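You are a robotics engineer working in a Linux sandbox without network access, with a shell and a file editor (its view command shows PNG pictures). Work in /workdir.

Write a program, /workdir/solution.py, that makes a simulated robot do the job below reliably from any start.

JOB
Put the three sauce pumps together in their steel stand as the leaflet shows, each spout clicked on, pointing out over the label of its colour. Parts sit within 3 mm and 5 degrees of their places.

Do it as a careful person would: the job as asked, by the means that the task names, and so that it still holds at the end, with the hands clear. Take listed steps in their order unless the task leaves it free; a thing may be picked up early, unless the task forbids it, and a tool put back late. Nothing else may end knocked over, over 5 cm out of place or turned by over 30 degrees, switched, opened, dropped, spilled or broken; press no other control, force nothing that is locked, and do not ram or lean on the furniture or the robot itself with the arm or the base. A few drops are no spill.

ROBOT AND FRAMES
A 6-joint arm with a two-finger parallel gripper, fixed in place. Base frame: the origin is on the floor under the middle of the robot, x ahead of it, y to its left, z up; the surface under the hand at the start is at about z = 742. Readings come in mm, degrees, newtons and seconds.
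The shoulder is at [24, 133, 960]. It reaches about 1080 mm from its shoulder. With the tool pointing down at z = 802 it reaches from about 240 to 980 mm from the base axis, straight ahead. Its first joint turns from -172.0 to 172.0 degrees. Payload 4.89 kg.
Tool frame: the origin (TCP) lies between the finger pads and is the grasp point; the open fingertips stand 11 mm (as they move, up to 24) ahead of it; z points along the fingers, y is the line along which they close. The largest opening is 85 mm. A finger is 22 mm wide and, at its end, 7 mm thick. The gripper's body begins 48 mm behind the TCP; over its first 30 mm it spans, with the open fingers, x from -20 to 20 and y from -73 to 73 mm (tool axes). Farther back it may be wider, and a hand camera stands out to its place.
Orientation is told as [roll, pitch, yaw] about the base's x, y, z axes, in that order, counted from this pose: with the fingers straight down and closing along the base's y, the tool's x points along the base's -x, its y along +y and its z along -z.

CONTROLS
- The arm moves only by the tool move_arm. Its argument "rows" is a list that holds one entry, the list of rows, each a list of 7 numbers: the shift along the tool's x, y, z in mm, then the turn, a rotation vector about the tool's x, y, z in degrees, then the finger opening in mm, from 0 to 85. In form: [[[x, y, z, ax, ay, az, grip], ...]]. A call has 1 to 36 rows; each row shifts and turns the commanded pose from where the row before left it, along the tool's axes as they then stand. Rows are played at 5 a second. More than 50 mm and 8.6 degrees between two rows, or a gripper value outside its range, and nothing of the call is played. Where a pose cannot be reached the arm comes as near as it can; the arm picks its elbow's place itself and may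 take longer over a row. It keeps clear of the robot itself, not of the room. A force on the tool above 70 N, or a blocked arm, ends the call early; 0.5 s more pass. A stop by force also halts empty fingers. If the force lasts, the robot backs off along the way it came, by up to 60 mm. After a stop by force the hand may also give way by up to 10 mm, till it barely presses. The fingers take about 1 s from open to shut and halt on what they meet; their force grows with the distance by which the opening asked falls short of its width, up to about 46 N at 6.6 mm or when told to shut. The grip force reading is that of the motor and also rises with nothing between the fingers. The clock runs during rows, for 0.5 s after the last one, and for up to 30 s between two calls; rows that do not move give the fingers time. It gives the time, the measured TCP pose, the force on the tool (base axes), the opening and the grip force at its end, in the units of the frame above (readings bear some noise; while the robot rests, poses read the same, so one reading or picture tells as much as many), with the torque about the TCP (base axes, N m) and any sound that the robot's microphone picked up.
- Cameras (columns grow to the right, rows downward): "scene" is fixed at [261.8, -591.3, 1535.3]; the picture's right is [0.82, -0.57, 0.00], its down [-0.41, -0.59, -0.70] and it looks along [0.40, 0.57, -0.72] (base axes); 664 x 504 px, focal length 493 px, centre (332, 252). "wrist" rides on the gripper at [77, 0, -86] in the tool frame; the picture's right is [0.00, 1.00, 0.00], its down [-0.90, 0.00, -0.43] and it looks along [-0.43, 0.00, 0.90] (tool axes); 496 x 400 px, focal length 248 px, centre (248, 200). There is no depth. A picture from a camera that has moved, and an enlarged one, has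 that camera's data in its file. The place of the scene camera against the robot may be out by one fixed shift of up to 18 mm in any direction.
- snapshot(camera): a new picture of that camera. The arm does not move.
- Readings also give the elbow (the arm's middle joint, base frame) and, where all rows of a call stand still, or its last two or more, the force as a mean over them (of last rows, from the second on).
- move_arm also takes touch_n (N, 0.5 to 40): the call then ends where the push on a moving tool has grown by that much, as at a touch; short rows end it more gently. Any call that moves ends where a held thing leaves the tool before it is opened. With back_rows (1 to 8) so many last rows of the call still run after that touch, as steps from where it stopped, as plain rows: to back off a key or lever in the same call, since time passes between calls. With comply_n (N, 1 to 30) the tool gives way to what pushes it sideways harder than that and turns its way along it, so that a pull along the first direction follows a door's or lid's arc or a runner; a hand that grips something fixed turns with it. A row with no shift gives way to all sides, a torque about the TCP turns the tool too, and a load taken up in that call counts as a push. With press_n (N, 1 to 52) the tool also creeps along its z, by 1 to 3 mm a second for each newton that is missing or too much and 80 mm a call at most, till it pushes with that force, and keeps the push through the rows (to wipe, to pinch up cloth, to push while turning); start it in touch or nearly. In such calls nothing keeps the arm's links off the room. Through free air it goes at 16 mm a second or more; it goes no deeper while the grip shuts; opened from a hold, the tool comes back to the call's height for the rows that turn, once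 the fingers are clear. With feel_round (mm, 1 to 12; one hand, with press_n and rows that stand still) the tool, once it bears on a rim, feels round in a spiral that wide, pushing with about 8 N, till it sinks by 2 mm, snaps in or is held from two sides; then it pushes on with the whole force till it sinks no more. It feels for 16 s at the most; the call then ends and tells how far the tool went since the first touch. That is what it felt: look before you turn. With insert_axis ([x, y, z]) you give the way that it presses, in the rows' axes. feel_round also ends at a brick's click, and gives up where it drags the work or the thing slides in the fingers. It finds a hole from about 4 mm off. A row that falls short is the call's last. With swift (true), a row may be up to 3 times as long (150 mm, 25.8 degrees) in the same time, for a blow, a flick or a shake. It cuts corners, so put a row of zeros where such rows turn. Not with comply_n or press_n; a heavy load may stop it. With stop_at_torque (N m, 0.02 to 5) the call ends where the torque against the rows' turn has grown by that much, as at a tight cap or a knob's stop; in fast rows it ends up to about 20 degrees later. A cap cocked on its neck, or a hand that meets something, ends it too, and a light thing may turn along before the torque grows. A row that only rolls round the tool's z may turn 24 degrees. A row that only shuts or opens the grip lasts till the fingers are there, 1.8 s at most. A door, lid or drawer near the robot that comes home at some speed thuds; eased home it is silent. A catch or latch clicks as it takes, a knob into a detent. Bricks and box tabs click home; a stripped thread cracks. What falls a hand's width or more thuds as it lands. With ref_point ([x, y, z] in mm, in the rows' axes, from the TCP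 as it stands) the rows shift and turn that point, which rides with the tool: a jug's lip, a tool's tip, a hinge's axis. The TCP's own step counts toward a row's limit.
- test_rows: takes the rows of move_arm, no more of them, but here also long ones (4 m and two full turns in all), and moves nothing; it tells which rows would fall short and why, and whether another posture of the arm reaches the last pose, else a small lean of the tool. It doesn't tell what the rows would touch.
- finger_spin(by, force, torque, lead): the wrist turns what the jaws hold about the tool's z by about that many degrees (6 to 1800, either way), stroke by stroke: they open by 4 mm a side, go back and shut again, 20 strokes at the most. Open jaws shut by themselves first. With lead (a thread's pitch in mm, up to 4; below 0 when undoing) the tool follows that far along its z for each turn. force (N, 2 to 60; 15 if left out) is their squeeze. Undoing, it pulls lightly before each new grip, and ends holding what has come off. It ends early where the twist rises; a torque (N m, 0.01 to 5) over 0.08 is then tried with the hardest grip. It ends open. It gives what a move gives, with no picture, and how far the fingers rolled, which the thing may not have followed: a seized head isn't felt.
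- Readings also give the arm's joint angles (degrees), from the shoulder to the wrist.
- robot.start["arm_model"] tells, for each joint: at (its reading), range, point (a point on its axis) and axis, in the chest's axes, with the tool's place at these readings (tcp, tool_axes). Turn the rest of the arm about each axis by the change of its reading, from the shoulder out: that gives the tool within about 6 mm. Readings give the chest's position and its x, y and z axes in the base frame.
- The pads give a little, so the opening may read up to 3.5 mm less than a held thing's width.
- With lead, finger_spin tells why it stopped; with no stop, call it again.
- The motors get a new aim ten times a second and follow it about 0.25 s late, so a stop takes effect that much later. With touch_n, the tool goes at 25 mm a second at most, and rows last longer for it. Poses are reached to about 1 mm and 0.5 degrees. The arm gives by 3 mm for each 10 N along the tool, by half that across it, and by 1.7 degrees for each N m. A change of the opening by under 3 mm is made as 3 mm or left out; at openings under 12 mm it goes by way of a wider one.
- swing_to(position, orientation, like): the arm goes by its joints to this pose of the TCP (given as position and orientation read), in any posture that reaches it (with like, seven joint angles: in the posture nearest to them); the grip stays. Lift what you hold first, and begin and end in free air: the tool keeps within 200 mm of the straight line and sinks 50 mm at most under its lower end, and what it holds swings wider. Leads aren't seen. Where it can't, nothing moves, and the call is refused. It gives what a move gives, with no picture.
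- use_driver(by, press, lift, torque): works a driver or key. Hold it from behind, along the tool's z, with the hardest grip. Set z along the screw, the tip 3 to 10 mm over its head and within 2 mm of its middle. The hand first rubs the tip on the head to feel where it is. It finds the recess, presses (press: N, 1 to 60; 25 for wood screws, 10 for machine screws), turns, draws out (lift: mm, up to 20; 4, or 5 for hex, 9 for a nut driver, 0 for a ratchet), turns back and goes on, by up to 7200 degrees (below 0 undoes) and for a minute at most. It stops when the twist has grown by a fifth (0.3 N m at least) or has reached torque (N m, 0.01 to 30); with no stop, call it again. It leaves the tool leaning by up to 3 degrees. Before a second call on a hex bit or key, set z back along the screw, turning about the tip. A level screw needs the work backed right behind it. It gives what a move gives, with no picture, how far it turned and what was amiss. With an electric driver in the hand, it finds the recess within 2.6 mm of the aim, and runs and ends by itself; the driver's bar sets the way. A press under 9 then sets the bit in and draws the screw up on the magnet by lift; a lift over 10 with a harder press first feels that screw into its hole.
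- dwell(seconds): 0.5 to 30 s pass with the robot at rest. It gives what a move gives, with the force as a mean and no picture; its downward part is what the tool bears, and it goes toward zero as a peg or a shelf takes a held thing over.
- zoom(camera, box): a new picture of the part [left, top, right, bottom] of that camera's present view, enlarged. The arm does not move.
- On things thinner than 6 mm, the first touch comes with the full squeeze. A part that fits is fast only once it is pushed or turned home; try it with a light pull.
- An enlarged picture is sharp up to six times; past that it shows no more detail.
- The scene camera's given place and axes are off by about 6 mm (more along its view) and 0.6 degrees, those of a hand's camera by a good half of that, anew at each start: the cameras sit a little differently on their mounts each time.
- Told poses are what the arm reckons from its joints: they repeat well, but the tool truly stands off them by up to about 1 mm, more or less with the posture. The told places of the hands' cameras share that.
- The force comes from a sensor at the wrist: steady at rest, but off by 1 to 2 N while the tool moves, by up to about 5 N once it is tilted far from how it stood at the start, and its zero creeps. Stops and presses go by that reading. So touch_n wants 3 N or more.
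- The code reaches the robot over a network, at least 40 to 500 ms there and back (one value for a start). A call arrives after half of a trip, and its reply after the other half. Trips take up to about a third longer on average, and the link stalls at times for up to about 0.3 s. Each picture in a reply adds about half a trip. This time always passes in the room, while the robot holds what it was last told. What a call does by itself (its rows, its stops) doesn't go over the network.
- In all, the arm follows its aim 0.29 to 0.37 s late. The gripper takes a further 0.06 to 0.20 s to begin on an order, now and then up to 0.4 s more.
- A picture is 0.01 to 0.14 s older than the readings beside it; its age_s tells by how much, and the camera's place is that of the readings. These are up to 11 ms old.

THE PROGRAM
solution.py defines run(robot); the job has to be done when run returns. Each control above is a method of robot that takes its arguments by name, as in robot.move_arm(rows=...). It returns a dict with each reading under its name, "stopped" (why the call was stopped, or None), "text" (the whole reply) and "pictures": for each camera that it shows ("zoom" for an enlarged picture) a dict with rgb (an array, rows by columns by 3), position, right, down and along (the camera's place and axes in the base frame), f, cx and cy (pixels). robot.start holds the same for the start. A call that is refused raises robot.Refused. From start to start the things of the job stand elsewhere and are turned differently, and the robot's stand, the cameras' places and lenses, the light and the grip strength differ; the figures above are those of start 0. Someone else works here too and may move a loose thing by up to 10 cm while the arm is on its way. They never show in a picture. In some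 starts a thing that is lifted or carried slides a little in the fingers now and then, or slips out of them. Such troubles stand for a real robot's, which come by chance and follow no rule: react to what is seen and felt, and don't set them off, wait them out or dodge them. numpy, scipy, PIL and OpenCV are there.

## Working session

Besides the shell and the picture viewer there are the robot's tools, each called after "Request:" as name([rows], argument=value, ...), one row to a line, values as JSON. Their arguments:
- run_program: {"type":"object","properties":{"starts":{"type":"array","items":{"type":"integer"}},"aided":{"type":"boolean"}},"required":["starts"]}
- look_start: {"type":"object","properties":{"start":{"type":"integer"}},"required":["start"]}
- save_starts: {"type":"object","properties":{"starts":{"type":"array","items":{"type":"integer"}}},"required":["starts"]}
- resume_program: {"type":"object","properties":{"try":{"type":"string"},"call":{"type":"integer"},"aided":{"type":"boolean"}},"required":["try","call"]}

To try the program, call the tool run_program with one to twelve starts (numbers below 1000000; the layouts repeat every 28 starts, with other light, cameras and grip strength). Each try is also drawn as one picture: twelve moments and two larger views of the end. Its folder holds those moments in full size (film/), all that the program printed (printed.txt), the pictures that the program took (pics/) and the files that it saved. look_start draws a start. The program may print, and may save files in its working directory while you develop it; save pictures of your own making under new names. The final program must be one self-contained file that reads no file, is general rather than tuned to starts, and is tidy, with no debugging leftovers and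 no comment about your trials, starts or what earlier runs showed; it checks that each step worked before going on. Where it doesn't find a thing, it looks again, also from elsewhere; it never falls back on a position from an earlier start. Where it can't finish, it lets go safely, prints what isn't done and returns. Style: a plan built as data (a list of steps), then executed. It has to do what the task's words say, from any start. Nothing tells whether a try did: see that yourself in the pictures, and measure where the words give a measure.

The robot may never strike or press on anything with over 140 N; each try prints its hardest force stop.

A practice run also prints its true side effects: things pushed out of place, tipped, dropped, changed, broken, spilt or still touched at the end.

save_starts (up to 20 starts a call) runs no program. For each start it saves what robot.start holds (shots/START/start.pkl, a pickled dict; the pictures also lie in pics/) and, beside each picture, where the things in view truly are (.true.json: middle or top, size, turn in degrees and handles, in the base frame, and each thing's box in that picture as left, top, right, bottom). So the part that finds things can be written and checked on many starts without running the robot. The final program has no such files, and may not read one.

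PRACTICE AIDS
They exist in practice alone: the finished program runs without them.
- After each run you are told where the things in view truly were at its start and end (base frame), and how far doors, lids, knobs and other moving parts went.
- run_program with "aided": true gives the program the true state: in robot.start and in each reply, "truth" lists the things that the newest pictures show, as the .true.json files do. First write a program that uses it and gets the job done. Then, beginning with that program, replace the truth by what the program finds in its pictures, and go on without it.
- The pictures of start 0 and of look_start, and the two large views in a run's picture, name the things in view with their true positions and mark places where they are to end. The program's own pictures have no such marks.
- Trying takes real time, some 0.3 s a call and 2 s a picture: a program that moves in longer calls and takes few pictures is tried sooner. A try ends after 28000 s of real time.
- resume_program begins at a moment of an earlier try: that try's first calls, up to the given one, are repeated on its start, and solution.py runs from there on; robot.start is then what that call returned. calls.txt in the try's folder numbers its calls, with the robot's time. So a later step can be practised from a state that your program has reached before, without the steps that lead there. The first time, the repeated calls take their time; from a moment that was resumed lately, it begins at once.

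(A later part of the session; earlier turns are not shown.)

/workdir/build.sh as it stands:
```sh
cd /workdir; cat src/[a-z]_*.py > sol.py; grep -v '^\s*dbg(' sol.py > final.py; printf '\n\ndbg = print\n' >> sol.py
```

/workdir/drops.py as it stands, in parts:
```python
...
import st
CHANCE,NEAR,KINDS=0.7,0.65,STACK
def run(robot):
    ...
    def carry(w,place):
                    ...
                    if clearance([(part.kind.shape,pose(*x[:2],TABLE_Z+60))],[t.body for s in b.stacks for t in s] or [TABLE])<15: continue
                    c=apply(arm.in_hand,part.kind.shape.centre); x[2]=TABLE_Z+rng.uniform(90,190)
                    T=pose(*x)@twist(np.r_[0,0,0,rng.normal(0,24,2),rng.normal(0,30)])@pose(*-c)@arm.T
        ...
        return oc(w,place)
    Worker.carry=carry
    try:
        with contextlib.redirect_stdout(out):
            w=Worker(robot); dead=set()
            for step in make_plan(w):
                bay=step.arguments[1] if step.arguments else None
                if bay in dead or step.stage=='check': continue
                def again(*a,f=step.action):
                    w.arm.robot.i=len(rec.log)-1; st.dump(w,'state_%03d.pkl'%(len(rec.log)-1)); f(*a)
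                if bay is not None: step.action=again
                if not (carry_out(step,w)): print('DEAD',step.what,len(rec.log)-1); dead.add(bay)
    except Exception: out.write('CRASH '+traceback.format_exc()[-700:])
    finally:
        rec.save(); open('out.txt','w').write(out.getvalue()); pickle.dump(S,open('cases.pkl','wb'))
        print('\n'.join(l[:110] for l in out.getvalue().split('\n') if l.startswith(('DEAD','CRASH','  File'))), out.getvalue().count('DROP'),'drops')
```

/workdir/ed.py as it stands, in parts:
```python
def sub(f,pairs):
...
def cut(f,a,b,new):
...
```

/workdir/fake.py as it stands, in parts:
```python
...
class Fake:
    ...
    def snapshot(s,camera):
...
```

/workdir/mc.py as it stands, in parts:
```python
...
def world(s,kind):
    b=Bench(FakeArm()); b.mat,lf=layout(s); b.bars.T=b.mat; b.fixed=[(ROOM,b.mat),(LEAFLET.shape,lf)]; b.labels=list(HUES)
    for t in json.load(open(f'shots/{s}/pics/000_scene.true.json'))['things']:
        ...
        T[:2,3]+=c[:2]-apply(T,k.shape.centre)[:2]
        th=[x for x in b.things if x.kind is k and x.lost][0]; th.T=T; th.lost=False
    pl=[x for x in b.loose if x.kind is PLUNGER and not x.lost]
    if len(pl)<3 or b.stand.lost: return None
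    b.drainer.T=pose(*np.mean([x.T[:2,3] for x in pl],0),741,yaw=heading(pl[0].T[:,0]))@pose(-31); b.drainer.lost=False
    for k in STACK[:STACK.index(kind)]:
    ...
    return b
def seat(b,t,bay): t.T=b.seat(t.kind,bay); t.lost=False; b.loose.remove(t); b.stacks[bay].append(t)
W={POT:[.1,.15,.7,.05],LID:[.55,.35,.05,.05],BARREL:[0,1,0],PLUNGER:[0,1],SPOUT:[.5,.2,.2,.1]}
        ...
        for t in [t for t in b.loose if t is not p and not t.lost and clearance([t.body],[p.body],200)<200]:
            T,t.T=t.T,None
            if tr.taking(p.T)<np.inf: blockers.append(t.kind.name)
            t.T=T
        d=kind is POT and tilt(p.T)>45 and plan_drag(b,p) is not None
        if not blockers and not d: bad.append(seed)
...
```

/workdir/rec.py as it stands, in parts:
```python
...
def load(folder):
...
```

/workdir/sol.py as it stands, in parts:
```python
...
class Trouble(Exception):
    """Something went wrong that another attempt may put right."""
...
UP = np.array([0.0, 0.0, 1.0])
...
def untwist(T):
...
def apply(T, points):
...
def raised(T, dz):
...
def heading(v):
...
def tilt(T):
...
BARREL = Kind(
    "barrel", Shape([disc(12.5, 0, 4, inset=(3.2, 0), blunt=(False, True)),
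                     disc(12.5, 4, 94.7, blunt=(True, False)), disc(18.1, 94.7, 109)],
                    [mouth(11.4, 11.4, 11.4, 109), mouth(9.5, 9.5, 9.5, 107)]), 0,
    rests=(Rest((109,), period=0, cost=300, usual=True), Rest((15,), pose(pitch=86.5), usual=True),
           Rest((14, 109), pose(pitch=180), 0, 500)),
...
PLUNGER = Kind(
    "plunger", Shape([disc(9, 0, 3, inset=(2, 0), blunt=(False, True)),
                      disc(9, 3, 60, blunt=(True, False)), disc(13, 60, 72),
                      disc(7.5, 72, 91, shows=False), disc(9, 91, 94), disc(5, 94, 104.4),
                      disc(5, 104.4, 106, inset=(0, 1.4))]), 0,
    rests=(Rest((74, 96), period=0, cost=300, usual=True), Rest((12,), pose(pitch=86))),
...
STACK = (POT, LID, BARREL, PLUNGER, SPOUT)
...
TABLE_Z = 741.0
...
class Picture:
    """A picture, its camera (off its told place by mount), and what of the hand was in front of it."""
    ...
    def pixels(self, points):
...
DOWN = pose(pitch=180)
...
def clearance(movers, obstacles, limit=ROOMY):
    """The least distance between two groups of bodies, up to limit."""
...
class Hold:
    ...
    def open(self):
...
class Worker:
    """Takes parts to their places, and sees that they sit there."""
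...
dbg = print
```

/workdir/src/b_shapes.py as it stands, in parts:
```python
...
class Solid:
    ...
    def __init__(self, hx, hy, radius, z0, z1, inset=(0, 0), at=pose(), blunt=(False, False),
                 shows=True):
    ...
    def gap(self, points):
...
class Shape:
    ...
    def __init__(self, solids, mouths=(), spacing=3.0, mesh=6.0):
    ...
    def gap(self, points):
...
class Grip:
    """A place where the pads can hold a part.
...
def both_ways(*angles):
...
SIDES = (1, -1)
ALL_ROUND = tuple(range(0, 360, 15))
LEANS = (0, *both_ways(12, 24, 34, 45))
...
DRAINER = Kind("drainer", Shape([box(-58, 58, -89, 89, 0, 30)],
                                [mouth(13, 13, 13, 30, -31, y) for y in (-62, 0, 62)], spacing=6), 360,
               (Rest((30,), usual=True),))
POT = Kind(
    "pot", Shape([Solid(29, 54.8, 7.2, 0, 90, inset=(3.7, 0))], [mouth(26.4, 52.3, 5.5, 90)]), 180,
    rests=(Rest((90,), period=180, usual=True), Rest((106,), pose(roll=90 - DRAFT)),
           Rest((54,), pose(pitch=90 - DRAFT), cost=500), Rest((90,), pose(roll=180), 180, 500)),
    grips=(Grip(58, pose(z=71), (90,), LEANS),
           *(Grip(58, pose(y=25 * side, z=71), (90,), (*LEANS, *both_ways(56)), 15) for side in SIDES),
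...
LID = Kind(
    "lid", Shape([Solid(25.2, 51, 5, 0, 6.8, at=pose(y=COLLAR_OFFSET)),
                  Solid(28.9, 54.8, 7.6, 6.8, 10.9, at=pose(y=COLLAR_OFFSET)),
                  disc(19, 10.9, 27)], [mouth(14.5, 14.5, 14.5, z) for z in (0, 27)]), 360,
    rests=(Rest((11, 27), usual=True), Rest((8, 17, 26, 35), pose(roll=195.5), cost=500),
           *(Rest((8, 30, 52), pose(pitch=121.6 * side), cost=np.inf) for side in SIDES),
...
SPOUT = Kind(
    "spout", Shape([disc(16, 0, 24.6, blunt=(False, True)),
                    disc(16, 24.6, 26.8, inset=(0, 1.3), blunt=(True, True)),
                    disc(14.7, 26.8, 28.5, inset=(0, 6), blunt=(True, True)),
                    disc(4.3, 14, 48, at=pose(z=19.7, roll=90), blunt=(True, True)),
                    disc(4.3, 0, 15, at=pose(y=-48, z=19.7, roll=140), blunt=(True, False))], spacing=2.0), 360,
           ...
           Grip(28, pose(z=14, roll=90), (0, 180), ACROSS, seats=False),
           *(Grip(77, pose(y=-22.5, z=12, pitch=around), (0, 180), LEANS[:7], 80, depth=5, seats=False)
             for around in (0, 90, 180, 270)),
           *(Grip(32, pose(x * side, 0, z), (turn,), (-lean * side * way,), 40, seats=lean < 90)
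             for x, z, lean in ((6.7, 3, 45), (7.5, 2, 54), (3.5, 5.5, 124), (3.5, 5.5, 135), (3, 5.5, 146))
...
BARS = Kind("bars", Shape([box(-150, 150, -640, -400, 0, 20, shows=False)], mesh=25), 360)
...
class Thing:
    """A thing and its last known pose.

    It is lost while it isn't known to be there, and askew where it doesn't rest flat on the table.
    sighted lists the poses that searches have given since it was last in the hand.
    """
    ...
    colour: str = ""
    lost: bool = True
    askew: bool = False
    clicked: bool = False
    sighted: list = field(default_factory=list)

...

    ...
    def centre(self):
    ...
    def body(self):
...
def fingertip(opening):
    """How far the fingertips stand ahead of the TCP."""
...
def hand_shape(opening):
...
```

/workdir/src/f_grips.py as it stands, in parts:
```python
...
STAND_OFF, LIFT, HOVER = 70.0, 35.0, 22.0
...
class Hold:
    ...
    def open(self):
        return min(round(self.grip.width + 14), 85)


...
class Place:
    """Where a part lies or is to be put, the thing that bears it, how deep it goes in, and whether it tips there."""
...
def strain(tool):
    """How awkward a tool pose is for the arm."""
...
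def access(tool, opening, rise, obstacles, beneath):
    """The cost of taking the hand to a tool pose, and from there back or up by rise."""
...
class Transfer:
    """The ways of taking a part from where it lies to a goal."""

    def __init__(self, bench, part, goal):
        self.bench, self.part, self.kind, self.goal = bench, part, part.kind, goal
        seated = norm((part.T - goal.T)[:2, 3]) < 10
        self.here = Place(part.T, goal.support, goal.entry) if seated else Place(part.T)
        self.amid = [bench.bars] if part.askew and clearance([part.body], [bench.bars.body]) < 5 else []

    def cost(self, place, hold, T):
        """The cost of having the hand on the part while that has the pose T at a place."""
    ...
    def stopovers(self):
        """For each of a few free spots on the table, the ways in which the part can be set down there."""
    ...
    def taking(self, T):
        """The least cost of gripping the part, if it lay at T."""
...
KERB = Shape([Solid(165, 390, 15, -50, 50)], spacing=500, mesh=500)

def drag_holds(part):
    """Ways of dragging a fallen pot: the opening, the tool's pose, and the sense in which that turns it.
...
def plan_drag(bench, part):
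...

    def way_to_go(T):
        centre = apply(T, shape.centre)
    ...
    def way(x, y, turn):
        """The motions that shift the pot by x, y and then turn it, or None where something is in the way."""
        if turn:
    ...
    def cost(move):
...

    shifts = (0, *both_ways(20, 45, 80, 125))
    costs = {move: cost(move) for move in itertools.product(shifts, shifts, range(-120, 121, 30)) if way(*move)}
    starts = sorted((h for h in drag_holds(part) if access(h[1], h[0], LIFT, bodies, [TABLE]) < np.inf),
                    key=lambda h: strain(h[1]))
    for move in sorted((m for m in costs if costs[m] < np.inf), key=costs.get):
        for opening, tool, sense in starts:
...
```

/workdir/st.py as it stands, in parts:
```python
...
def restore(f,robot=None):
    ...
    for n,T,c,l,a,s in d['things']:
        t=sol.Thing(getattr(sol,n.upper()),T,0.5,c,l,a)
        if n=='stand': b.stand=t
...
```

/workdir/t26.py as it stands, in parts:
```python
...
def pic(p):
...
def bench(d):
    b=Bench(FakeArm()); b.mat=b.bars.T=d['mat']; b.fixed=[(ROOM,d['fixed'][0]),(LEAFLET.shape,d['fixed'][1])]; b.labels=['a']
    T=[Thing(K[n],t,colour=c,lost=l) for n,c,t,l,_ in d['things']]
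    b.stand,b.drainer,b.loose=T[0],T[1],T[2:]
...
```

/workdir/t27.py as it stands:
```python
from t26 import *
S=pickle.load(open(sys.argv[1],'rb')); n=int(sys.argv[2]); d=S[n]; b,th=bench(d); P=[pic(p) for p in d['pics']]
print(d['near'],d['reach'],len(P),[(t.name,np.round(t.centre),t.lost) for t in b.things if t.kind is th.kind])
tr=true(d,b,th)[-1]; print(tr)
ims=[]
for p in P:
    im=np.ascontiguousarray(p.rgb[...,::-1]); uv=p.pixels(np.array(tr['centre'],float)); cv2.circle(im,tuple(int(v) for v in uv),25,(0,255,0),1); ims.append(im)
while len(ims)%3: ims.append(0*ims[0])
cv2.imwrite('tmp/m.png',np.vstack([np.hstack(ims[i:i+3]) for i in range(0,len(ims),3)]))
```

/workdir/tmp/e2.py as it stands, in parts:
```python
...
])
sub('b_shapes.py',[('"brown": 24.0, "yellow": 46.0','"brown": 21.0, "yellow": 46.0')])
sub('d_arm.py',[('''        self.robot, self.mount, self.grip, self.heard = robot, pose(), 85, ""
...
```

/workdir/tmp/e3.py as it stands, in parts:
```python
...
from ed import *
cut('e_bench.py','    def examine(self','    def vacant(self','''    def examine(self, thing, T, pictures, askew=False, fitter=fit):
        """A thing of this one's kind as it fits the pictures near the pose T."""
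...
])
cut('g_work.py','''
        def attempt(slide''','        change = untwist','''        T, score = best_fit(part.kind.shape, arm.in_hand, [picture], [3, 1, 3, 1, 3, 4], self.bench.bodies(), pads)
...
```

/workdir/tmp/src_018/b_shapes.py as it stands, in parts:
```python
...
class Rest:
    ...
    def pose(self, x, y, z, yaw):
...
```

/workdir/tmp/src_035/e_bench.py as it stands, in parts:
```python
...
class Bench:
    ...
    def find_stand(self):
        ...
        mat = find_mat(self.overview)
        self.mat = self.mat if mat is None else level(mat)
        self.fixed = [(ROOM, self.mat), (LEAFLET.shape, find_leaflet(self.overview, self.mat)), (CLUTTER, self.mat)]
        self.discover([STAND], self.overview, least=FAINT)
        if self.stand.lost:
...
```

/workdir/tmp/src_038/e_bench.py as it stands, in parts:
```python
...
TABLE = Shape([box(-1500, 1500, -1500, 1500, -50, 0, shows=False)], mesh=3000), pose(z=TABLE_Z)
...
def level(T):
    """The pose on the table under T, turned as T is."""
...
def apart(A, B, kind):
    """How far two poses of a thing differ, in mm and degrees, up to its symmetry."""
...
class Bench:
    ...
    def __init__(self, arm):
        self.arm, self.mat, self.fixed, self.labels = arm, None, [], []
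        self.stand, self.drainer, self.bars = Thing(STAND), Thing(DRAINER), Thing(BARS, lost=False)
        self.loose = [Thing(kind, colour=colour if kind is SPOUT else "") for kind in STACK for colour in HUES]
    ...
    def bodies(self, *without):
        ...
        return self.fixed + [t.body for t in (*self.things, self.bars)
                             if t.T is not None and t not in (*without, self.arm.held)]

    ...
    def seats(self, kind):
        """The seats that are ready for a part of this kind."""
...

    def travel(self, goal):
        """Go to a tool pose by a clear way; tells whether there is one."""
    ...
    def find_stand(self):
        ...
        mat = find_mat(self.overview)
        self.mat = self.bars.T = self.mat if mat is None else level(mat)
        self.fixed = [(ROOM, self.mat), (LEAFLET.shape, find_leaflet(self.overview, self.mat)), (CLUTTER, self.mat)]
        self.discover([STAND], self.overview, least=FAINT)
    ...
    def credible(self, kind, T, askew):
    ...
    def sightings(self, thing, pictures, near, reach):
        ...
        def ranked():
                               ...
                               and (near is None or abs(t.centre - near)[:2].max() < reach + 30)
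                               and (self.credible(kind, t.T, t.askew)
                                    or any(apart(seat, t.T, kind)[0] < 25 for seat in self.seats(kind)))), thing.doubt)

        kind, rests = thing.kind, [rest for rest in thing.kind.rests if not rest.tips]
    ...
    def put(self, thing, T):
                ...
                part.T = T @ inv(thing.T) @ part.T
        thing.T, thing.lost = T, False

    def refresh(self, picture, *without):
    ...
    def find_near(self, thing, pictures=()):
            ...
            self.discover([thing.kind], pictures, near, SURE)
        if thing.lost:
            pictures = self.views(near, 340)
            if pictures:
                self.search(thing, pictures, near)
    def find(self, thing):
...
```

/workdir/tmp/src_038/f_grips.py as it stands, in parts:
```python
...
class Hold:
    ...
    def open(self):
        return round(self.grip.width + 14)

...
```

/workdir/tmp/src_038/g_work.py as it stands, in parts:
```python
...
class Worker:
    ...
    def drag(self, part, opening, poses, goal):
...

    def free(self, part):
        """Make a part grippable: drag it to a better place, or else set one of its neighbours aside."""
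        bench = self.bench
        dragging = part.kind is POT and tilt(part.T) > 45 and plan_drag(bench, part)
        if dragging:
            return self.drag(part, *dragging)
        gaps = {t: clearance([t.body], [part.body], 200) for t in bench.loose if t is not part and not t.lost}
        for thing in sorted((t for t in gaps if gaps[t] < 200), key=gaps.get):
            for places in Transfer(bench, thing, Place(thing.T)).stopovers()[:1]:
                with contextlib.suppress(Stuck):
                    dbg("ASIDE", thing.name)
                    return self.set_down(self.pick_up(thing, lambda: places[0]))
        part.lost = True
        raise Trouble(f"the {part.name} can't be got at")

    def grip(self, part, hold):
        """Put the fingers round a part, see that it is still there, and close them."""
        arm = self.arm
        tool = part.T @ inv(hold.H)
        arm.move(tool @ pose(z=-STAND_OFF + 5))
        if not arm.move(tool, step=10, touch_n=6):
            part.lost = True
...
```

View /workdir/tmp/m.png

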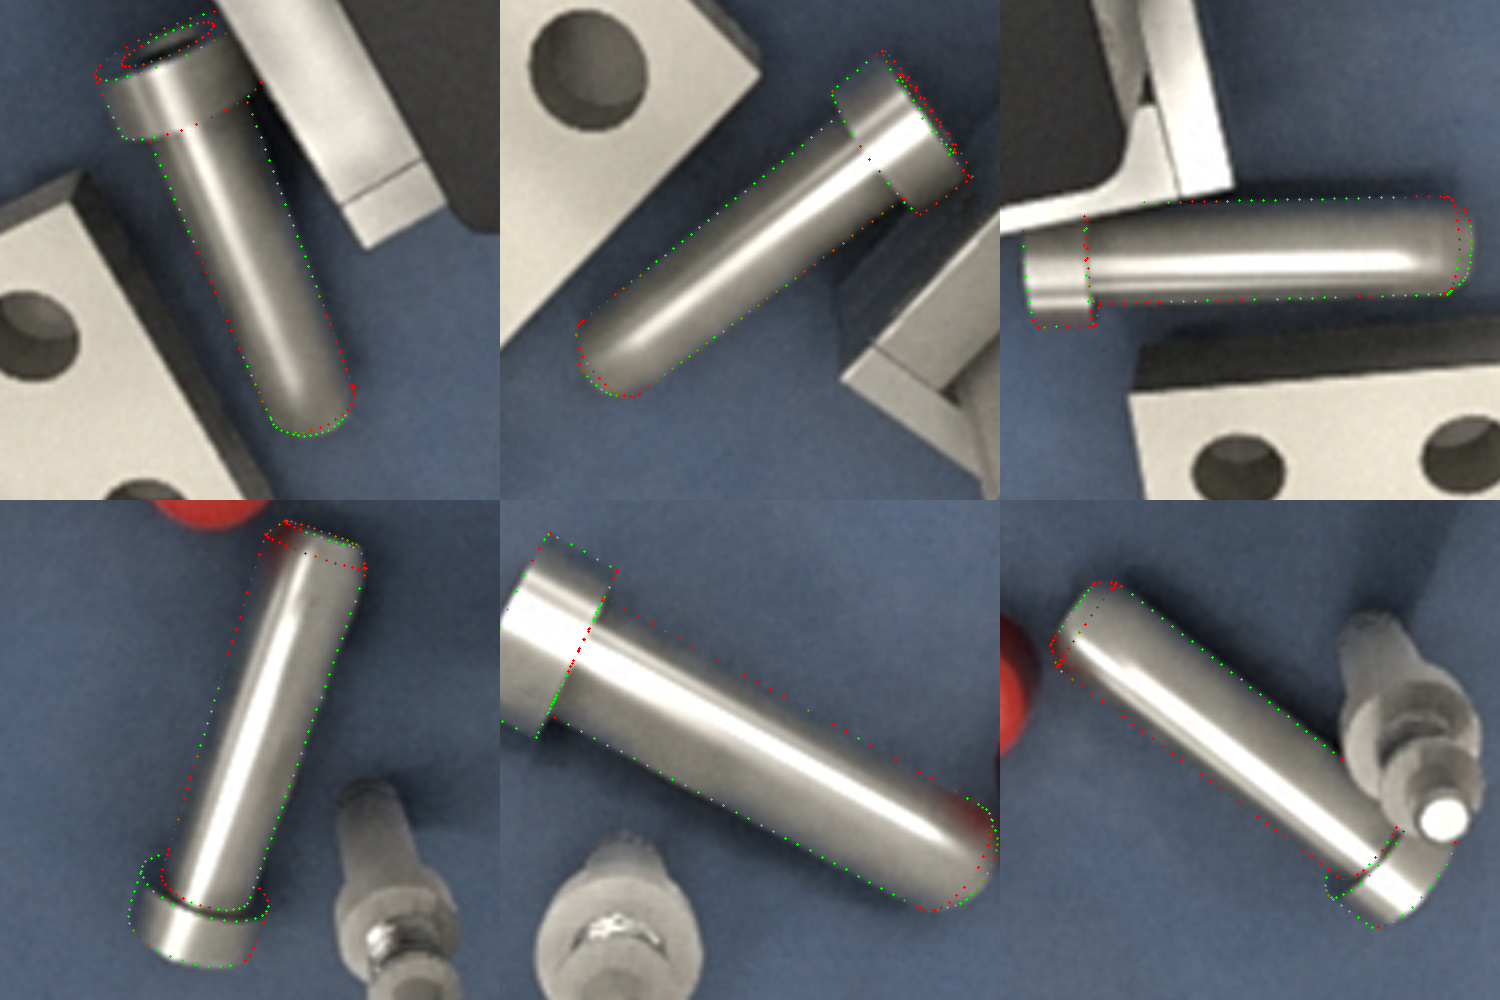

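```bash
cd /workdir && python - <<'E'
from ed import *
sub('b_shapes.py',[("""           *(Grip(77, pose(y=-22.5, z=12, pitch=around), (0, 180), LEANS[:7], 80, depth=5, seats=False)
             for around in (0, 90, 180, 270)),
""",""),
("""    It is lost while it isn't known to be there, and askew where it doesn't rest flat on the table.
""","""    It is lost while it isn't known to be there, and missing once a search has shown that it isn't.
    It is askew where it doesn't rest flat on the table.
"""),
("""    lost: bool = True
""","""    lost: bool = True
    missing: bool = False
""")])
sub('f_grips.py',[("        return min(round(self.grip.width + 14), 85)","        return round(self.grip.width + 14)"),
("""    def __init__(self, bench, part, goal):
""","""    def __init__(self, bench, part, goal, without=()):
"""),
("""        self.amid = [bench.bars] if part.askew and clearance([part.body], [bench.bars.body]) < 5 else []
""","""        self.amid = [*without, *[bench.bars] * (part.askew and clearance([part.body], [bench.bars.body]) < 5)]
"""),
("""    \"\"\"The ways of taking a part from where it lies to a goal.\"\"\"""","""    \"\"\"The ways of taking a part from where it lies to a goal, if need be without some of its neighbours.\"\"\""""),
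])
cut('f_grips.py','def drag_holds(part):','    def way_to_go(T):','''def top_of(part, point):
    """The part's highest point within 60 mm above a point."""
    plumb = point + np.arange(60, 0, -0.5)[:, None] * UP
    return plumb[np.argmax(part.kind.shape.gap(apply(inv(part.T), plumb)) < 0.2)]


def pressing_holds(part):
    """Ways of dragging a low part under the shut fingertips: the opening, the tool's pose, and no sense of turning."""
    top = top_of(part, apply(part.T, part.kind.shape.solids[0].corners.mean(0)))
    for yaw, lean in itertools.product(ALL_ROUND, (0, *both_ways(15, 30, 45))):
        tool = pose(*top, yaw=yaw) @ pose(pitch=-lean) @ DOWN @ pose(-11 * np.sign(lean), 0, -fingertip(0))
        if clearance([(hand_shape(0), raised(tool, 5))], [part.body]) > 2:
            yield 0, tool, 0


def turning_holds(part):
    """Ways of dragging a fallen pot: the opening, the tool's pose, and the sense in which that turns it.

    One fingertip presses on its top near a corner; the other reaches down beside it and pushes it round.
    """
    shape, ahead = part.kind.shape, heading(part.T[:, np.argmin(abs(part.T[2, :3]))])
    for side, sense, lean in itertools.product((0, 90, 180, 270), SIDES, (0, *both_ways(18, 34))):
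        frame = pose(*part.centre, yaw=ahead + side)
        depth, width, _ = apply(inv(frame) @ part.T, shape.corners).max(0)
        top = top_of(part, apply(frame, [depth - 19, sense * (22 - width), 0]))
        opening = round(1.5 * width - 10)
        slope = sense * np.degrees(np.arcsin(17 / opening))
        fingertip_corner = pose(11 * np.sign(lean), -sense * opening / 2, fingertip(opening))
        for skew in range(12, 50, 4):
            tool = (pose(*top, yaw=ahead + side - sense * skew) @ pose(roll=-slope) @ pose(pitch=-lean) @ DOWN
                    @ inv(fingertip_corner))
            if clearance([(hand_shape(opening), raised(tool, 5))], [part.body]) > 3:
                yield opening, tool, sense
                break


def plan_drag(bench, part):
    """The drag that does most to make a part grippable, or None.

    Gives the opening, the tool's poses on the way, and the pose that the part is to have then.
    """
    transfer, shape, bodies = Transfer(bench, part, Place(part.T)), part.kind.shape, bench.bodies(part)
    fallen_pot = part.kind is POT and tilt(part.T) > 45
    if not fallen_pot and part.kind not in (LID, SPOUT):
        return None
    fences = [(body, min(room - 1.5, 3)) for body in [*bodies, (KERB, bench.mat)]
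              if (room := clearance([part.body], [body])) > -6 or body[0] is not KERB]

''')
sub('f_grips.py',[("""that shift the pot by""","that shift the part by"),
("""    shifts = (0, *both_ways(20, 45, 80, 125))
    costs = {move: cost(move) for move in itertools.product(shifts, shifts, range(-120, 121, 30)) if way(*move)}
    starts = sorted((h for h in drag_holds(part) if access(h[1], h[0], LIFT, bodies, [TABLE]) < np.inf),
                    key=lambda h: strain(h[1]))
""","""    shifts, turns = (0, *both_ways(20, 45, 80, 125)), range(-120, 121, 30) if fallen_pot else [0]
    costs = {move: cost(move) for move in itertools.product(shifts, shifts, turns) if way(*move)}
    starts = sorted((h for h in (turning_holds if fallen_pot else pressing_holds)(part)
                     if access(h[1], h[0], LIFT, bodies, [TABLE]) < np.inf), key=lambda h: strain(h[1]))
""")])
cut('g_work.py','    def free(self, part):','    def grip(self, part, hold):','''    def free(self, part):
        """Make a part grippable: drag it to a better place, or else set aside a neighbour that is in the way."""
        bench = self.bench
        dragging = plan_drag(bench, part)
        if dragging:
            return self.drag(part, *dragging)
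        gaps = {t: clearance([t.body], [part.body], 200) for t in bench.loose if t is not part and not t.missing}
        near = sorted((t for t in gaps if gaps[t] < 200), key=gaps.get)
        for count, thing in enumerate(near, 1):
            if Transfer(bench, part, Place(part.T), near[:count]).taking(part.T) == np.inf:
                continue
            if thing.lost:
                return bench.find(thing)
            for places in Transfer(bench, thing, Place(thing.T)).stopovers()[:1]:
                with contextlib.suppress(Stuck):
                    dbg("ASIDE", thing.name)
                    return self.set_down(self.pick_up(thing, lambda: places[0]))
        part.lost = True
        raise Trouble(f"the {part.name} can't be got at")

''')
sub('b_shapes.py',[("    missing: bool = False\n","    missing: bool = True\n"),
("and missing once a search has shown that it isn't.","and missing while it isn't even likely to be.")])
sub('e_bench.py',[("""                             if t.T is not None and t not in (*without, self.arm.held)]""","""                             if not t.missing and t not in (*without, self.arm.held)]"""),
("""Thing(DRAINER), Thing(BARS, lost=False)""","""Thing(DRAINER), Thing(BARS)"""),
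("""        self.mat = self.bars.T = self.mat if mat is None else level(mat)
""","""        self.mat = self.mat if mat is None else level(mat)
        self.put(self.bars, self.mat)
"""),
("""        thing.T, thing.lost = T, False
""","""        thing.T, thing.lost, thing.missing = T, False, False
"""),
("""        if thing.lost:
            raise Trouble(f"a {thing.name} isn't to be seen")""","""        if thing.lost:
            thing.missing = thing in self.loose
            raise Trouble(f"a {thing.name} isn't to be seen")"""),
("""                               and (self.credible(kind, t.T, t.askew)
                                    or any(apart(seat, t.T, kind)[0] < 25 for seat in self.seats(kind)))), thing.doubt)
""","""                               and (self.credible(kind, t.T, t.askew) or self.at_seat(kind, t.T))), thing.doubt)
"""),
("""    def travel(self, goal):""","""    def at_seat(self, kind, T):
        \"\"\"Whether a pose is in one of those seats, or caught a little above it.\"\"\"
        return any(apart(seat, T, kind)[0] < 25 and apply(inv(seat) @ T, kind.shape.centre)[2] > kind.shape.centre[2] - 4
                   for seat in self.seats(kind))

    def travel(self, goal):""")])
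E
sed -i 's/th.T=T; th.lost=False/th.T=T; th.lost=th.missing=False/; s/b.drainer.lost=False/b.drainer.lost=b.drainer.missing=False/; s/b.bars.T=b.mat;/b.put(b.bars,b.mat);/; s/t.lost=False; b.loose/t.lost=t.missing=False; b.loose/; s/T,t.T=t.T,None/t.missing=True/; s/^            t.T=T$/            t.missing=False/; s/d=kind is POT and tilt(p.T)>45 and plan_drag/d=plan_drag/' mc.py
sed -i 's/b.bars.T=b.mat;/b.put(b.bars,b.mat);/; s/t=sol.Thing(getattr(sol,n.upper()),T,0.5,c,l,a)/t=sol.Thing(getattr(sol,n.upper()),T,0.5,c,l,T is None,a)/' st.py
sed -i 's/b.mat=b.bars.T=d\[.mat.\];/b.mat=d["mat"]; b.put(b.bars,b.mat);/; s/colour=c,lost=l)/colour=c,lost=l,missing=t is None)/' t26.py
sh build.sh; python mc.py lid 2 7 & python mc.py spout 0:100 | grep -v "aside \['\|drag"; wait
```

```text
2 lay 23 mat [-275.  492.] r 533 tilt 165 [('room', 21)] aside [] drag
7 lay 26 mat [-183.   84.] r 452 tilt 165 [('stand', 1), ('pot', 25), ('lid', 48)] aside [] drag
lid 0 of 2 []
16 lay 15 mat [-125.  -79.] r 497 tilt 0 [('stand', 0), ('pot', 4), ('pot', 10)] aside [] 
24 lay 10 mat [ 308. -473.] r 1084 tilt 90 [('room', 21), ('bars', 27), ('drainer', 81)] aside [] 
spout 2 of 100 [16, 24]
```

```bash
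cd /workdir && python - <<'E'
s=open('drops.py').read()
s=s.replace("CHANCE,NEAR,KINDS=0.7,0.65,STACK","CHANCE,NEAR,KINDS,FORCE=1,0.6,(BARREL,PLUNGER,SPOUT),1\nimport glob")
s=s.replace("x[2]=TABLE_Z+rng.uniform(90,190)","x[2]=TABLE_Z+rng.uniform(70,150)")
s=s.replace("    Worker.carry=carry\n","""    Worker.carry=carry
    opu=Worker.pick_up; forced=set()
    def pick_up(w,part,goal):
        if FORCE and part in seen and part not in forced and not part.askew:
            forced.add(part); ocost=Transfer.cost; T0=part.centre
            if part.kind in (BARREL,PLUNGER) and tilt(part.T)>45:
                Transfer.cost=lambda s,place,hold,T: np.inf if place is s.here and s.part is part and hold.grip is not part.kind.grips[-1] else ocost(s,place,hold,T)
                try: print('FORCE pinch'); return opu(w,part,goal)
                except Stuck: print('no pinch')
                finally: Transfer.cost=ocost
            elif part.kind in (LID,SPOUT):
                ot=Transfer.taking; Transfer.taking=lambda s,T: np.inf if norm(apply(T,part.kind.shape.centre)-T0)<40 else ot(s,T)
                try: d=plan_drag(w.bench,part)
                finally: Transfer.taking=ot
                print('FORCE drag',d and round(tilt(d[1][0]@DOWN)),np.round(T0))
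                if d: w.drag(part,*d)
        return opu(w,part,goal)
    Worker.pick_up=pick_up
""")
s=s.replace("            w=Worker(robot); dead=set()\n","""            w=Worker(robot); dead=set(); resumed=robot.start['time_s']>1
            if resumed: w=st.restore(min(glob.glob('/workdir/tmp/state/*.pkl'),key=lambda f:np.linalg.norm(pickle.load(open(f,'rb'))['arm'][:3,3]-robot.start['position'])),robot)
""").replace("if bay in dead or step.stage=='check': continue","if bay in dead or step.stage=='check' or resumed and (bay is None or len(w.bench.stacks[bay])>STACK.index(step.arguments[0])): continue")
open('drops.py','w').write(s)
E
cp drops.py solution.py; rm tmp/state/*; cp runs/039_start109/state_349.pkl tmp/state/; sed -n 349,351p runs/039_start109/calls.txt; cat rec.py | head -30
```

```text
349 1150.3 s zoom
350 1153.8 s move_arm
351 1154.0 s snapshot
import pickle, cv2, glob, numpy as np
def strip(r):
    if not isinstance(r,dict): return r
    r=dict(r)
    if 'pictures' in r: r['pictures']={k:{a:b for a,b in v.items() if a!='rgb'} for k,v in r['pictures'].items()}
    return r
class Recorder:
    def __init__(s,robot):
        s.robot=robot; s.start=robot.start; s.Refused=robot.Refused; s.log=[('start',{},strip(robot.start))]; s.truth=robot.start.get('truth')
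    def __getattr__(s,name):
        def call(**kw):
            r=getattr(s.robot,name)(**kw); s.log.append((name,kw,strip(r)))
            if isinstance(r,dict) and r.get('truth'): s.truth=r['truth']
            return r
        return call
    def save(s): pickle.dump(s.log,open('log.pkl','wb'))
def load(folder):
    log=pickle.load(open(folder+'/log.pkl','rb'))
    files={k:sorted(glob.glob(f'{folder}/pics/*_{k}.png'),key=lambda f:int(f.split('/')[-1].split('_')[0])) for k in ('wrist','scene','zoom')}
    for i,(n,kw,r) in enumerate(log):
        for k,v in r.get('pictures',{}).items():
            if files[k]: v['file']=files[k].pop(0); v['rgb']=cv2.imread(v['file'])[:,:,::-1]
    return log
class End(BaseException): pass
class Replay:
    class Refused(Exception): pass
    def __init__(s,folder,upto=10**9):
        s.log=load(folder); s.start=s.log[0][2]; s.i=0; s.upto=upto
    def __getattr__(s,name):
        def call(**kw):
```

Request:
resume_program(try="039_start109", call=349, aided=true)

```text
start 109: the program crashed; ended at 1151 s after 0 calls; force stops 0; side effects: none; picture: runs/040_start109/film.png
truly, at the start (base frame, mm): sauce pump stand middle [673.0, -89.0, 766.0], turned -92.0 degrees; sauce pot middle [713.0, 381.0, 786.0], turned -65.0 degrees; pump lid middle [418.0, -10.0, 753.0], turned -43.0 degrees; pump barrel middle [809.0, -34.0, 796.0], turned 60.0 degrees; pump plunger middle [700.0, -393.0, 798.0], turned -92.0 degrees; sauce pot middle [741.0, 104.0, 786.0], turned -94.0 degrees; pump lid middle [565.0, 165.0, 755.0], turned -83.0 degrees; pump barrel middle [501.0, -258.0, 794.0], turned 89.0 degrees; pump plunger middle [762.0, -396.0, 798.0], turned -92.0 degrees; sauce pot middle [890.0, 257.0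, 786.0], turned -84.0 degrees; pump lid middle [565.0, 297.0, 755.0], turned 71.0 degrees; pump barrel middle [836.0, -201.0, 796.0], turned 23.0 degrees; pump plunger middle [824.0, -398.0, 798.0], turned -92.0 degrees; red spout middle [525.0, -333.0, 754.0], turned 99.0 degrees; yellow spout middle [417.0, -311.0, 754.0], turned 102.0 degrees; brown spout middle [549.0, -80.0, 755.0], turned -14.0 degrees
truly, at the end (base frame, mm): sauce pump stand middle [673.0, -89.0, 766.0], turned -92.0 degrees; sauce pot middle [673.0, -89.0, 794.0], turned -92.0 degrees; pump lid middle [673.0, -88.0, 846.0], turned -92.0 degrees; pump barrel middle [809.0, -34.0, 796.0], turned 60.0 degrees; pump plunger middle [700.0, -393.0, 798.0], turned -92.0 degrees; sauce pot middle [670.0, -175.0, 794.0], turned 88.0 degrees; pump lid middle [677.0, -3.0, 846.0], turned -92.0 degrees; pump barrel middle [501.0, -258.0, 794.0], turned 89.0 degrees; pump plunger middle [762.0, -396.0, 798.0], turned -92.0 degrees; sauce pot middle [676.0, -2.0, 794.0], turned -92.0 degrees; pump lid middle [670.0, -174.0, 846.0], turned -92.0 degrees; pump barrel middle [836.0, -201.0, 796.0], turned 23.0 degrees; pump plunger middle [824.0, -398.0, 798.0], turned -92.0 degrees; red spout middle [525.0, -333.0, 754.0], turned 99.0 degrees; yellow spout middle [417.0, -311.0, 754.0], turned 102.0 degrees; brown spout middle [549.0, -80.0, 755.0], turned -14.0 degrees
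Traceback (most recent call last):
  File "solution.py", line 10, in run
    rec=robot=Recorder(robot); out=io.StringIO(); rng=np.random.default_rng(int(abs(robot.start['pictures']['scene']['position'][0])*100)+int(time.time())%1000)
                                                                                    ~~~~~~~~~~~~~~~~~~~~~~~^^^^^^^^^
KeyError: 'scene'
```

```bash
cd /workdir && cat runs/039_start109/pics/000_wrist.json | head -c 400; python - <<'E'
s=open('drops.py').read()
s=s.replace("rng=np.random.default_rng(int(abs(robot.start['pictures']['scene']['position'][0])*100)+int(time.time())%1000)","rng=np.random.default_rng(int(time.time()))\n    if robot.start['time_s']>1: robot.start['pictures']=robot.robot.snapshot(camera='wrist')['pictures']")
open('drops.py','w').write(s)
E
cp drops.py solution.py
```

```text
{"position": [445.2, 204.5, 1119.2], "right": [0.0001, 1.0, 0.0003], "down": [0.9024, -0.0002, 0.4309], "along": [0.4309, 0.0003, -0.9024], "f": 247.5, "cx": 248.0, "cy": 200.0, "age_s": 0.115}
```

Request:
resume_program(try="039_start109", call=349, aided=true)

```text
start 109: the program ran to its end; ended at 2390 s after 330 calls; force stops 0; side effects: none; picture: runs/041_start109/film.png
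truly, at the start (base frame, mm): sauce pump stand middle [673.0, -89.0, 766.0], turned -92.0 degrees; sauce pot middle [713.0, 381.0, 786.0], turned -65.0 degrees; pump lid middle [418.0, -10.0, 753.0], turned -43.0 degrees; pump barrel middle [809.0, -34.0, 796.0], turned 60.0 degrees; pump plunger middle [700.0, -393.0, 798.0], turned -92.0 degrees; sauce pot middle [741.0, 104.0, 786.0], turned -94.0 degrees; pump lid middle [565.0, 165.0, 755.0], turned -83.0 degrees; pump barrel middle [501.0, -258.0, 794.0], turned 89.0 degrees; pump plunger middle [762.0, -396.0, 798.0], turned -92.0 degrees; sauce pot middle [890.0, 257.0, 786.0], turned -84.0 degrees; pump lid middle [565.0, 297.0, 755.0], turned 71.0 degrees; pump barrel middle [836.0, -201.0, 796.0], turned 23.0 degrees; pump plunger middle [824.0, -398.0, 798.0], turned -92.0 degrees; red spout middle [525.0, -333.0, 754.0], turned 99.0 degrees; yellow spout middle [417.0, -311.0, 754.0], turned 102.0 degrees; brown spout middle [549.0, -80.0, 755.0], turned -14.0 degrees
truly, at the end (base frame, mm): sauce pump stand middle [673.0, -89.0, 766.0], turned -92.0 degrees; sauce pot middle [673.0, -88.0, 794.0], turned -92.0 degrees; pump lid middle [673.0, -88.0, 846.0], turned -92.0 degrees; pump barrel middle [651.0, -88.0, 819.0], turned -3.0 degrees; pump plunger middle [700.0, -393.0, 798.0], turned -92.0 degrees; sauce pot middle [670.0, -175.0, 794.0], turned 88.0 degrees; pump lid middle [676.0, -2.0, 846.0], turned -92.0 degrees; pump barrel middle [654.0, -2.0, 819.0], turned -53.0 degrees; pump plunger middle [762.0, -396.0, 798.0], turned -92.0 degrees; sauce pot middle [676.0, -2.0, 794.0], turned -92.0 degrees; pump lid middle [669.0, -174.0, 846.0], turned -92.0 degrees; pump barrel middle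 [647.0, -173.0, 819.0], turned 163.0 degrees; pump plunger middle [779.0, -439.0, 754.0], turned -103.0 degrees; red spout middle [525.0, -333.0, 754.0], turned 99.0 degrees; yellow spout middle [417.0, -311.0, 754.0], turned 102.0 degrees; brown spout middle [549.0, -80.0, 755.0], turned -14.0 degrees
CRASH 
  File "solution.py", line 65, in pick_up
  File "/workdir/sol.py", line 1591, in pick_up
  File "/workdir/sol.py", line 1501, in approach
  File "/workdir/sol.py", line 1312, in __init__ 4 drops
```

```bash
cd /workdir && cut -c1-170 runs/041_start109/out.txt | sed 's/array//g; s/\. /,/g' | grep -v "^   support\|^   centre\|^   sits\|^$"
```

```text
   look barrel 0.85 [ 1.4  0.1 -0,  0.2 -0.4  0.4]
   barrel [ 502,-257, 796.] lean 0
   round 0.84 [-0,  0.2 -0.1  0.1 -0,  0.8]   grip 34.8 [-0.2  0.4 -0.4 -0.3  0.1  0.2] [-0.5 -1.1  1.6]
DROP 11 barrel ([508.0, -181.0, 756.0], 87)
Trouble (fit the barrel of pump 1): slipped.
SEARCH barrel [ 508,-180, 757.] 0.53 (([ 509., -180.,  756.]), 86, 0.63, False)
FORCE pinch
   look barrel 0.57 [-0.2 -0.2 -0.3 -0.3  0.2 -0,]
   barrel [ 509,-180, 756.] lean 4
   round 0.77 [-0, -0.1  0.1  0.2 -0,  0,]   grip 14.1 [-0,  0.4  0.5  0,  0.1 -0.1] [-0.4 -0.2  1.3]
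STOPOVER barrel 86 86
   hand 0.65 [-0.2  0.7  1.4 -0.3 -0.2  0.1]
   look barrel 0.69 [-0, -0.9 -0.6 -0, -0,  0,]
   barrel [389,379,755.] lean 63
   round 0.79 [-0.3  0.4 -0.1  0.1  0.2 -0,]   grip 35.1 [ 0.5 -0.5  0,  0.4 -0, -0.2] [ 1.2 -0.2  0.4]
SLID barrel 0.78 [-0.1 -0.1 -0.1  0.2 -3.8 -1,]
   hand 0.81 [ 0.4  0.2 -0.2  0.1 -0.1  0,]
   lower 59.2 [ 0, -0.8  1.8] [ 0.5 -0.6]
JIGGLE barrel 0.2
   look barrel 0.54 [-0,  0.9 -0,  0.2  0.1 -0.4]
   barrel [810,-33,796.] lean 0
   round 0.72 [ 0.8  0.1  0,  0, -0.2 -0.3]   grip 35.1 [-0.2  0.4 -0.9 -0.3 -0.1  0.2] [ 0.2 -0.1  0.7]
DROP 67 barrel ([832.0, 85.0, 757.0], 87)
Trouble (fit the barrel of pump 2): slipped.
SEARCH barrel [602,-37,792.] 0.59 (([623., -43., 845.]), 3, 0.29, True)
SEARCH barrel [833, 87,757.] 0.41 (([833.,  87., 757.]), 87, 0.58, False)
FORCE pinch
   look barrel 0.74 [ 0, -0.3 -0.2 -0.1 -0, -0,]
   barrel [833, 87,757.] lean 3
   round 0.81 [ 0.1  3.2  0, -0.4 -0.1 -0,]   grip 14.1 [0.7 0.1 0.5 0.2 0.1 0.3] [0.2 0.3 1.3]
STOPOVER barrel 87 86
SLID barrel 0.8 [-4.2  0,  0.8  0.3 -1.1  0.6]
   look barrel 0.76 [-0.3  0.7 -1.3 -0.2  0.2 -0,]
   barrel [388,380,754.] lean 63
   round 0.68 [-0.3 -0.4  0.4 -0.1  0.3 -0,]   grip 34.8 [-0,  0.4  0.6  0.4 -0.4 -0,] [ 1.5  0.8 -0.2]
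   hand 0.76 [ 0.5  1, -0.4  0.2  0.1 -1.2]
   hand 0.7 [ 0.1 -0.2 -0.2 -0.1 -0, -0.3]
   lower 0.1 [ 0.5 -0.6  2.7] [1.1 0,]
   look barrel 0.62 [ 0.3  0.8 -0,  0,  0.1  0.1]
   barrel [ 837,-200, 796.] lean 0
   round 0.66 [ 0.7 -0.5 -0, -0.1 -0.2 -0.2]   grip 35.7 [ 0.3 -0.3 -0.5 -0, -0.1  0,] [0.6 1, 1.5]
DROP 128 barrel ([830.0, -199.0, 757.0], 87)
Trouble (fit the barrel of pump 3): slipped.
SEARCH barrel [ 830,-197, 757.] 0.42 (([ 831., -197.,  757.]), 86, 0.56, False)
FORCE pinch
   look barrel 0.74 [ 0.1 -0.4  0.3 -0, -0.1 -0,]
   barrel [ 830,-197, 757.] lean 3
   round 0.74 [ 0.2  1, -0.2 -0.1 -0.1 -0,]   grip 14.1 [ 0.1 -0,  0.6 -0.2  0.1 -0,] [0.5 0.9 1.7]
STOPOVER barrel 87 86
   hand 0.81 [-1,  0.1  0.9  0.6 -0.2  0.5]
   look barrel 0.77 [-0.2 -0.1 -1.2 -0.3  0.1 -0,]
   barrel [389,380,754.] lean 63
   round 0.74 [-0.2 -0.2  0.4  0.1  0.2 -0,]   grip 34.8 [ 0.8 -0.4 -0.5  0.1 -0.3 -0.2] [1.5 0.6 0,]
   hand 0.72 [ 0.7  0.1 -0.6 -0,  0.1 -0.2]
   lower 0.5 [1, 0.3 2.4] [ 1.5 -1.2]
   look plunger 0.51 [ 1,  1.5  0,  0.1 -0.2  0,]
   plunger [ 826,-398, 798.] lean 0
   round 0.61 [-0.2  0.3  0,  0.1  0.4 -0.1]   grip 25.5 [ 0,  0.2  0.1 -0.4  0.1 -0,] [1, 0.2 1.8]
DROP 179 plunger ([779.0, -439.0, 754.0], 86)
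Trouble (fit the plunger of pump 1): slipped.
SEARCH plunger [ 684,-216, 801.] 0.42 (([ 674., -211.,  802.]), 86, 0.22, True)
SEARCH plunger [ 689,-403, 793.] 0.41 (([ 713., -388.,  800.]), 15, 0.35, True)
SEARCH plunger [ 759,-578, 755.] 0.32 (([ 749., -575.,  759.]), 89, 0.25, True)
SEARCH plunger [ 795,-555, 783.] 0.36 (([ 773., -588.,  797.]), 19, 0.21, True)
SEARCH plunger [ 821,-322, 784.] 0.33 (([ 829., -329.,  785.]), 159, 0.23, True)
SEARCH plunger [ 701,-321, 793.] 0.3 (([ 698., -326.,  793.]), 161, 0.25, True)
SEARCH plunger [ 654,-213, 801.] 0.43 (([ 647., -180.,  895.]), 13, 0.36, True)
SEARCH plunger [ 406,-310, 784.] 0.4 (([ 366., -296.,  753.]), 86, 0.2, False)
SEARCH plunger [ 798,-547, 784.] 0.36 (([ 782., -580.,  824.]), 3, 0.22, True)
Trouble (fit the plunger of pump 1): a plunger isn't to be seen.
SEARCH plunger [ 694,-406, 793.] 0.4 (([ 692., -403.,  799.]), 18, 0.37, True)
SEARCH plunger [ 684,-216, 801.] 0.38 (([ 673., -211.,  803.]), 85, 0.21, True)
SEARCH plunger [ 759,-578, 755.] 0.32 (([ 749., -575.,  759.]), 89, 0.26, True)
SEARCH plunger [ 815,-335, 791.] 0.45 (([ 828., -331.,  786.]), 163, 0.25, True)
SEARCH plunger [ 766,-438, 771.] 0.38 (([ 780., -439.,  755.]), 86, 0.44, True)
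SEARCH plunger [ 988,-237, 753.] 0.28 (([ 958., -242.,  754.]), 86, 0.22, False)
CRASH 
    place = self.pick_up(part, lambda: self.place_of(part.kind, bay))
  File "solution.py", line 65, in pick_up
    return opu(w,part,goal)
  File "/workdir/sol.py", line 1591, in pick_up
    hold, place = self.approach(part, goal)
                  ~~~~~~~~~~~~~^^^^^^^^^^^^
  File "/workdir/sol.py", line 1501, in approach
    transfer = Transfer(bench, part, goal())
  File "/workdir/sol.py", line 1312, in __init__
    self.amid = [*without, *[bench.bars] * (part.askew and clearance([part.body], [bench.bars.body]) < 5)]
                            ~~~~~~~~~~~~~^~~~~~~~~~~~~~~~~~~~~~~~~~~~~~~~~~~~~~~~~~~~~~~~~~~~~~~~~~~~~~~~
TypeError: can't multiply sequence by non-int of type 'numpy.bool'
```

```bash
cd /workdir && python - <<'E'
from ed import *
sub('f_grips.py',[("""        self.amid = [*without, *[bench.bars] * (part.askew and clearance([part.body], [bench.bars.body]) < 5)]
""","""        self.amid = [*without, bench.bars] if clearance([part.body], [bench.bars.body]) < -3 else [*without]
""")])
import pickle
S=pickle.load(open('runs/041_start109/cases.pkl','rb'))
print([(n,d['i'],d['kind'],d['reach'],len(d['pics'])) for n,d in enumerate(S)])
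E
sh build.sh; python t27.py runs/041_start109/cases.pkl 7
```

```text
[(0, 18, 'barrel', 220, 3), (1, 24, 'barrel', 40, 3), (2, 74, 'barrel', 220, 3), (3, 80, 'barrel', 40, 3), (4, 86, 'barrel', 40, 3), (5, 134, 'barrel', 220, 3), (6, 140, 'barrel', 40, 3), (7, 185, 'plunger', 220, 3), (8, 191, 'plunger', 40, 3), (9, 197, 'plunger', 40, 3), (10, 203, 'plunger', 40, 3), (11, 219, 'plunger', 220, 8), (12, 225, 'plunger', 40, 3), (13, 231, 'plunger', 40, 3), (14, 237, 'plunger', 40, 3), (15, 253, 'plunger', 220, 8), (16, 259, 'plunger', 40, 3), (17, 265, 'plunger', 40, 3), (18, 271, 'plunger', 40, 3), (19, 277, 'plunger', 220, 3), (20, 283, 'plunger', 40, 3), (21, 289, 'plunger', 40, 3), (22, 295, 'plunger', 40, 3), (23, 311, 'plunger', 220, 8), (24, 317, 'plunger', 40, 3), (25, 323, 'plunger', 40, 3), (26, 329, 'plunger', 40, 3)]
[ 836.3 -393.8  771. ] 220 3 [('plunger', array([ 762., -395.,  798.]), False), ('plunger', array([ 836., -394.,  794.]), True), ('plunger', array([ 700., -392.,  798.]), False)]
{'name': 'pump plunger', 'centre': [779.0, -439.0, 754.0], 'size': [26.0, 26.0, 106.0], 'yaw': -103.0, 'tilt': 86, 'foot_top_z': [734.0, 774.0]}
```

View /workdir/tmp/m.png

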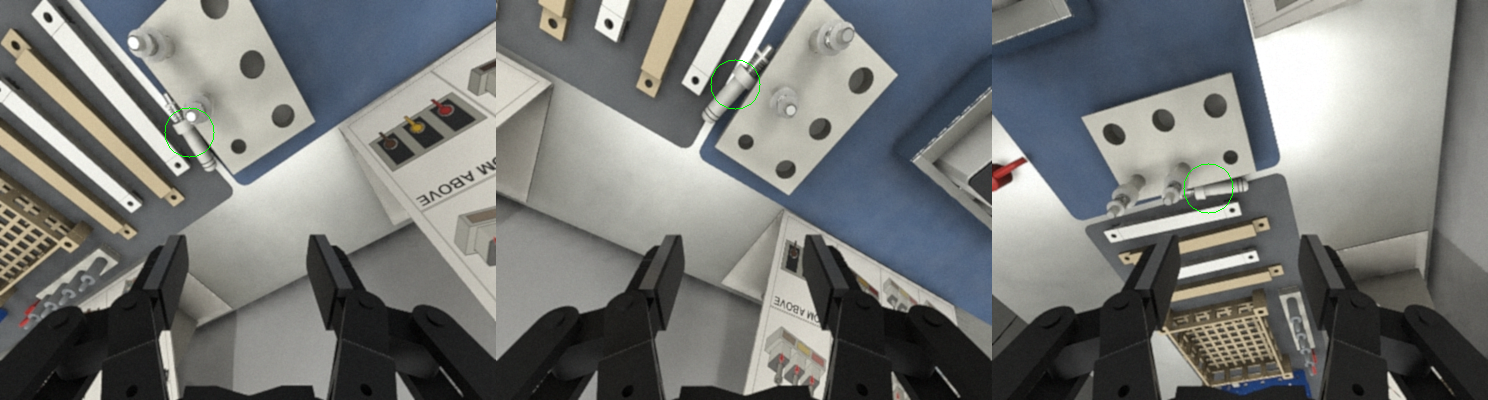

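```bash
cd /workdir && cat > t31.py <<'E'
from t26 import *
import rec,st
def overview(run,w):
    log=rec.load(run); o=[]
    for n,kw,r in log[1:]:
        if n=='snapshot' and kw['camera']=='wrist' and len(o)<12:
            p=Picture(r['pictures']['wrist'],w.arm.mount,w.arm.white); o.append(p)
    return o
if __name__=='__main__':
    w=st.restore('runs/039_start109/state_349.pkl'); O=overview('runs/039_start109',w)
    S=pickle.load(open('runs/041_start109/cases.pkl','rb')); d=S[11]; P=[pic(p) for p in d['pics']]; ims=[]
    for p in P:
        o=min(O,key=lambda o:norm(o.T[:3,3]-p.T[:3,3])); print(np.round(untwist(inv(o.T)@p.T),2),p.noise,p.smooth.mean()/o.smooth.mean())
        v,u=np.indices(p.smooth.shape[:2]); rays=np.dstack([(np.dstack([u,v])-p.middle)/p.f,np.ones(u.shape)])@p.T[:3,:3].T
        X=p.T[:3,3]+rays*((TABLE_Z+10-p.T[2,3])/np.minimum(rays[...,2:],-0.3))
        old=cv2.remap(o.smooth,o.pixels(X).astype(np.float32),None,cv2.INTER_CUBIC,borderMode=cv2.BORDER_REPLICATE)
        ims.append(np.clip(128+2*(p.smooth-old),0,255).astype('uint8')[...,::-1])
    ims.append(P[7].rgb[...,::-1])
    cv2.imwrite('tmp/m.png',np.vstack([np.hstack(ims[i:i+3]) for i in range(0,len(ims),3)]))
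E
python t31.py
```

```text
[21.1 -5.9 -1.   0.2 -0.1 -1.8] 1.4161632061004639 1.1094874
[18.4 -0.  -0.4 -0.1  0.9 -2.4] 1.1945921182632446 1.0559428
[19.  10.6  2.7  0.   0.1 -1.8] 1.1206058263778687 1.1063248
[13.5 17.7  3.2 -0.3  0.5 -0.9] 1.056783676147461 1.0065911
[14.6 13.8  6.4  0.1 -0.2 -0.8] 1.0710973739624023 1.2396647
[18.2 10.1  2.3  0.2  0.3 -1. ] 1.156930923461914 1.1454612
[ 19.5  59.8 -40.6 -11.   23.  -67.6] 1.272326946258545 1.1148014
[16.3 -3.9 -0.6  0.1  0.8 -1. ] 1.3609991073608398 1.2422947
```

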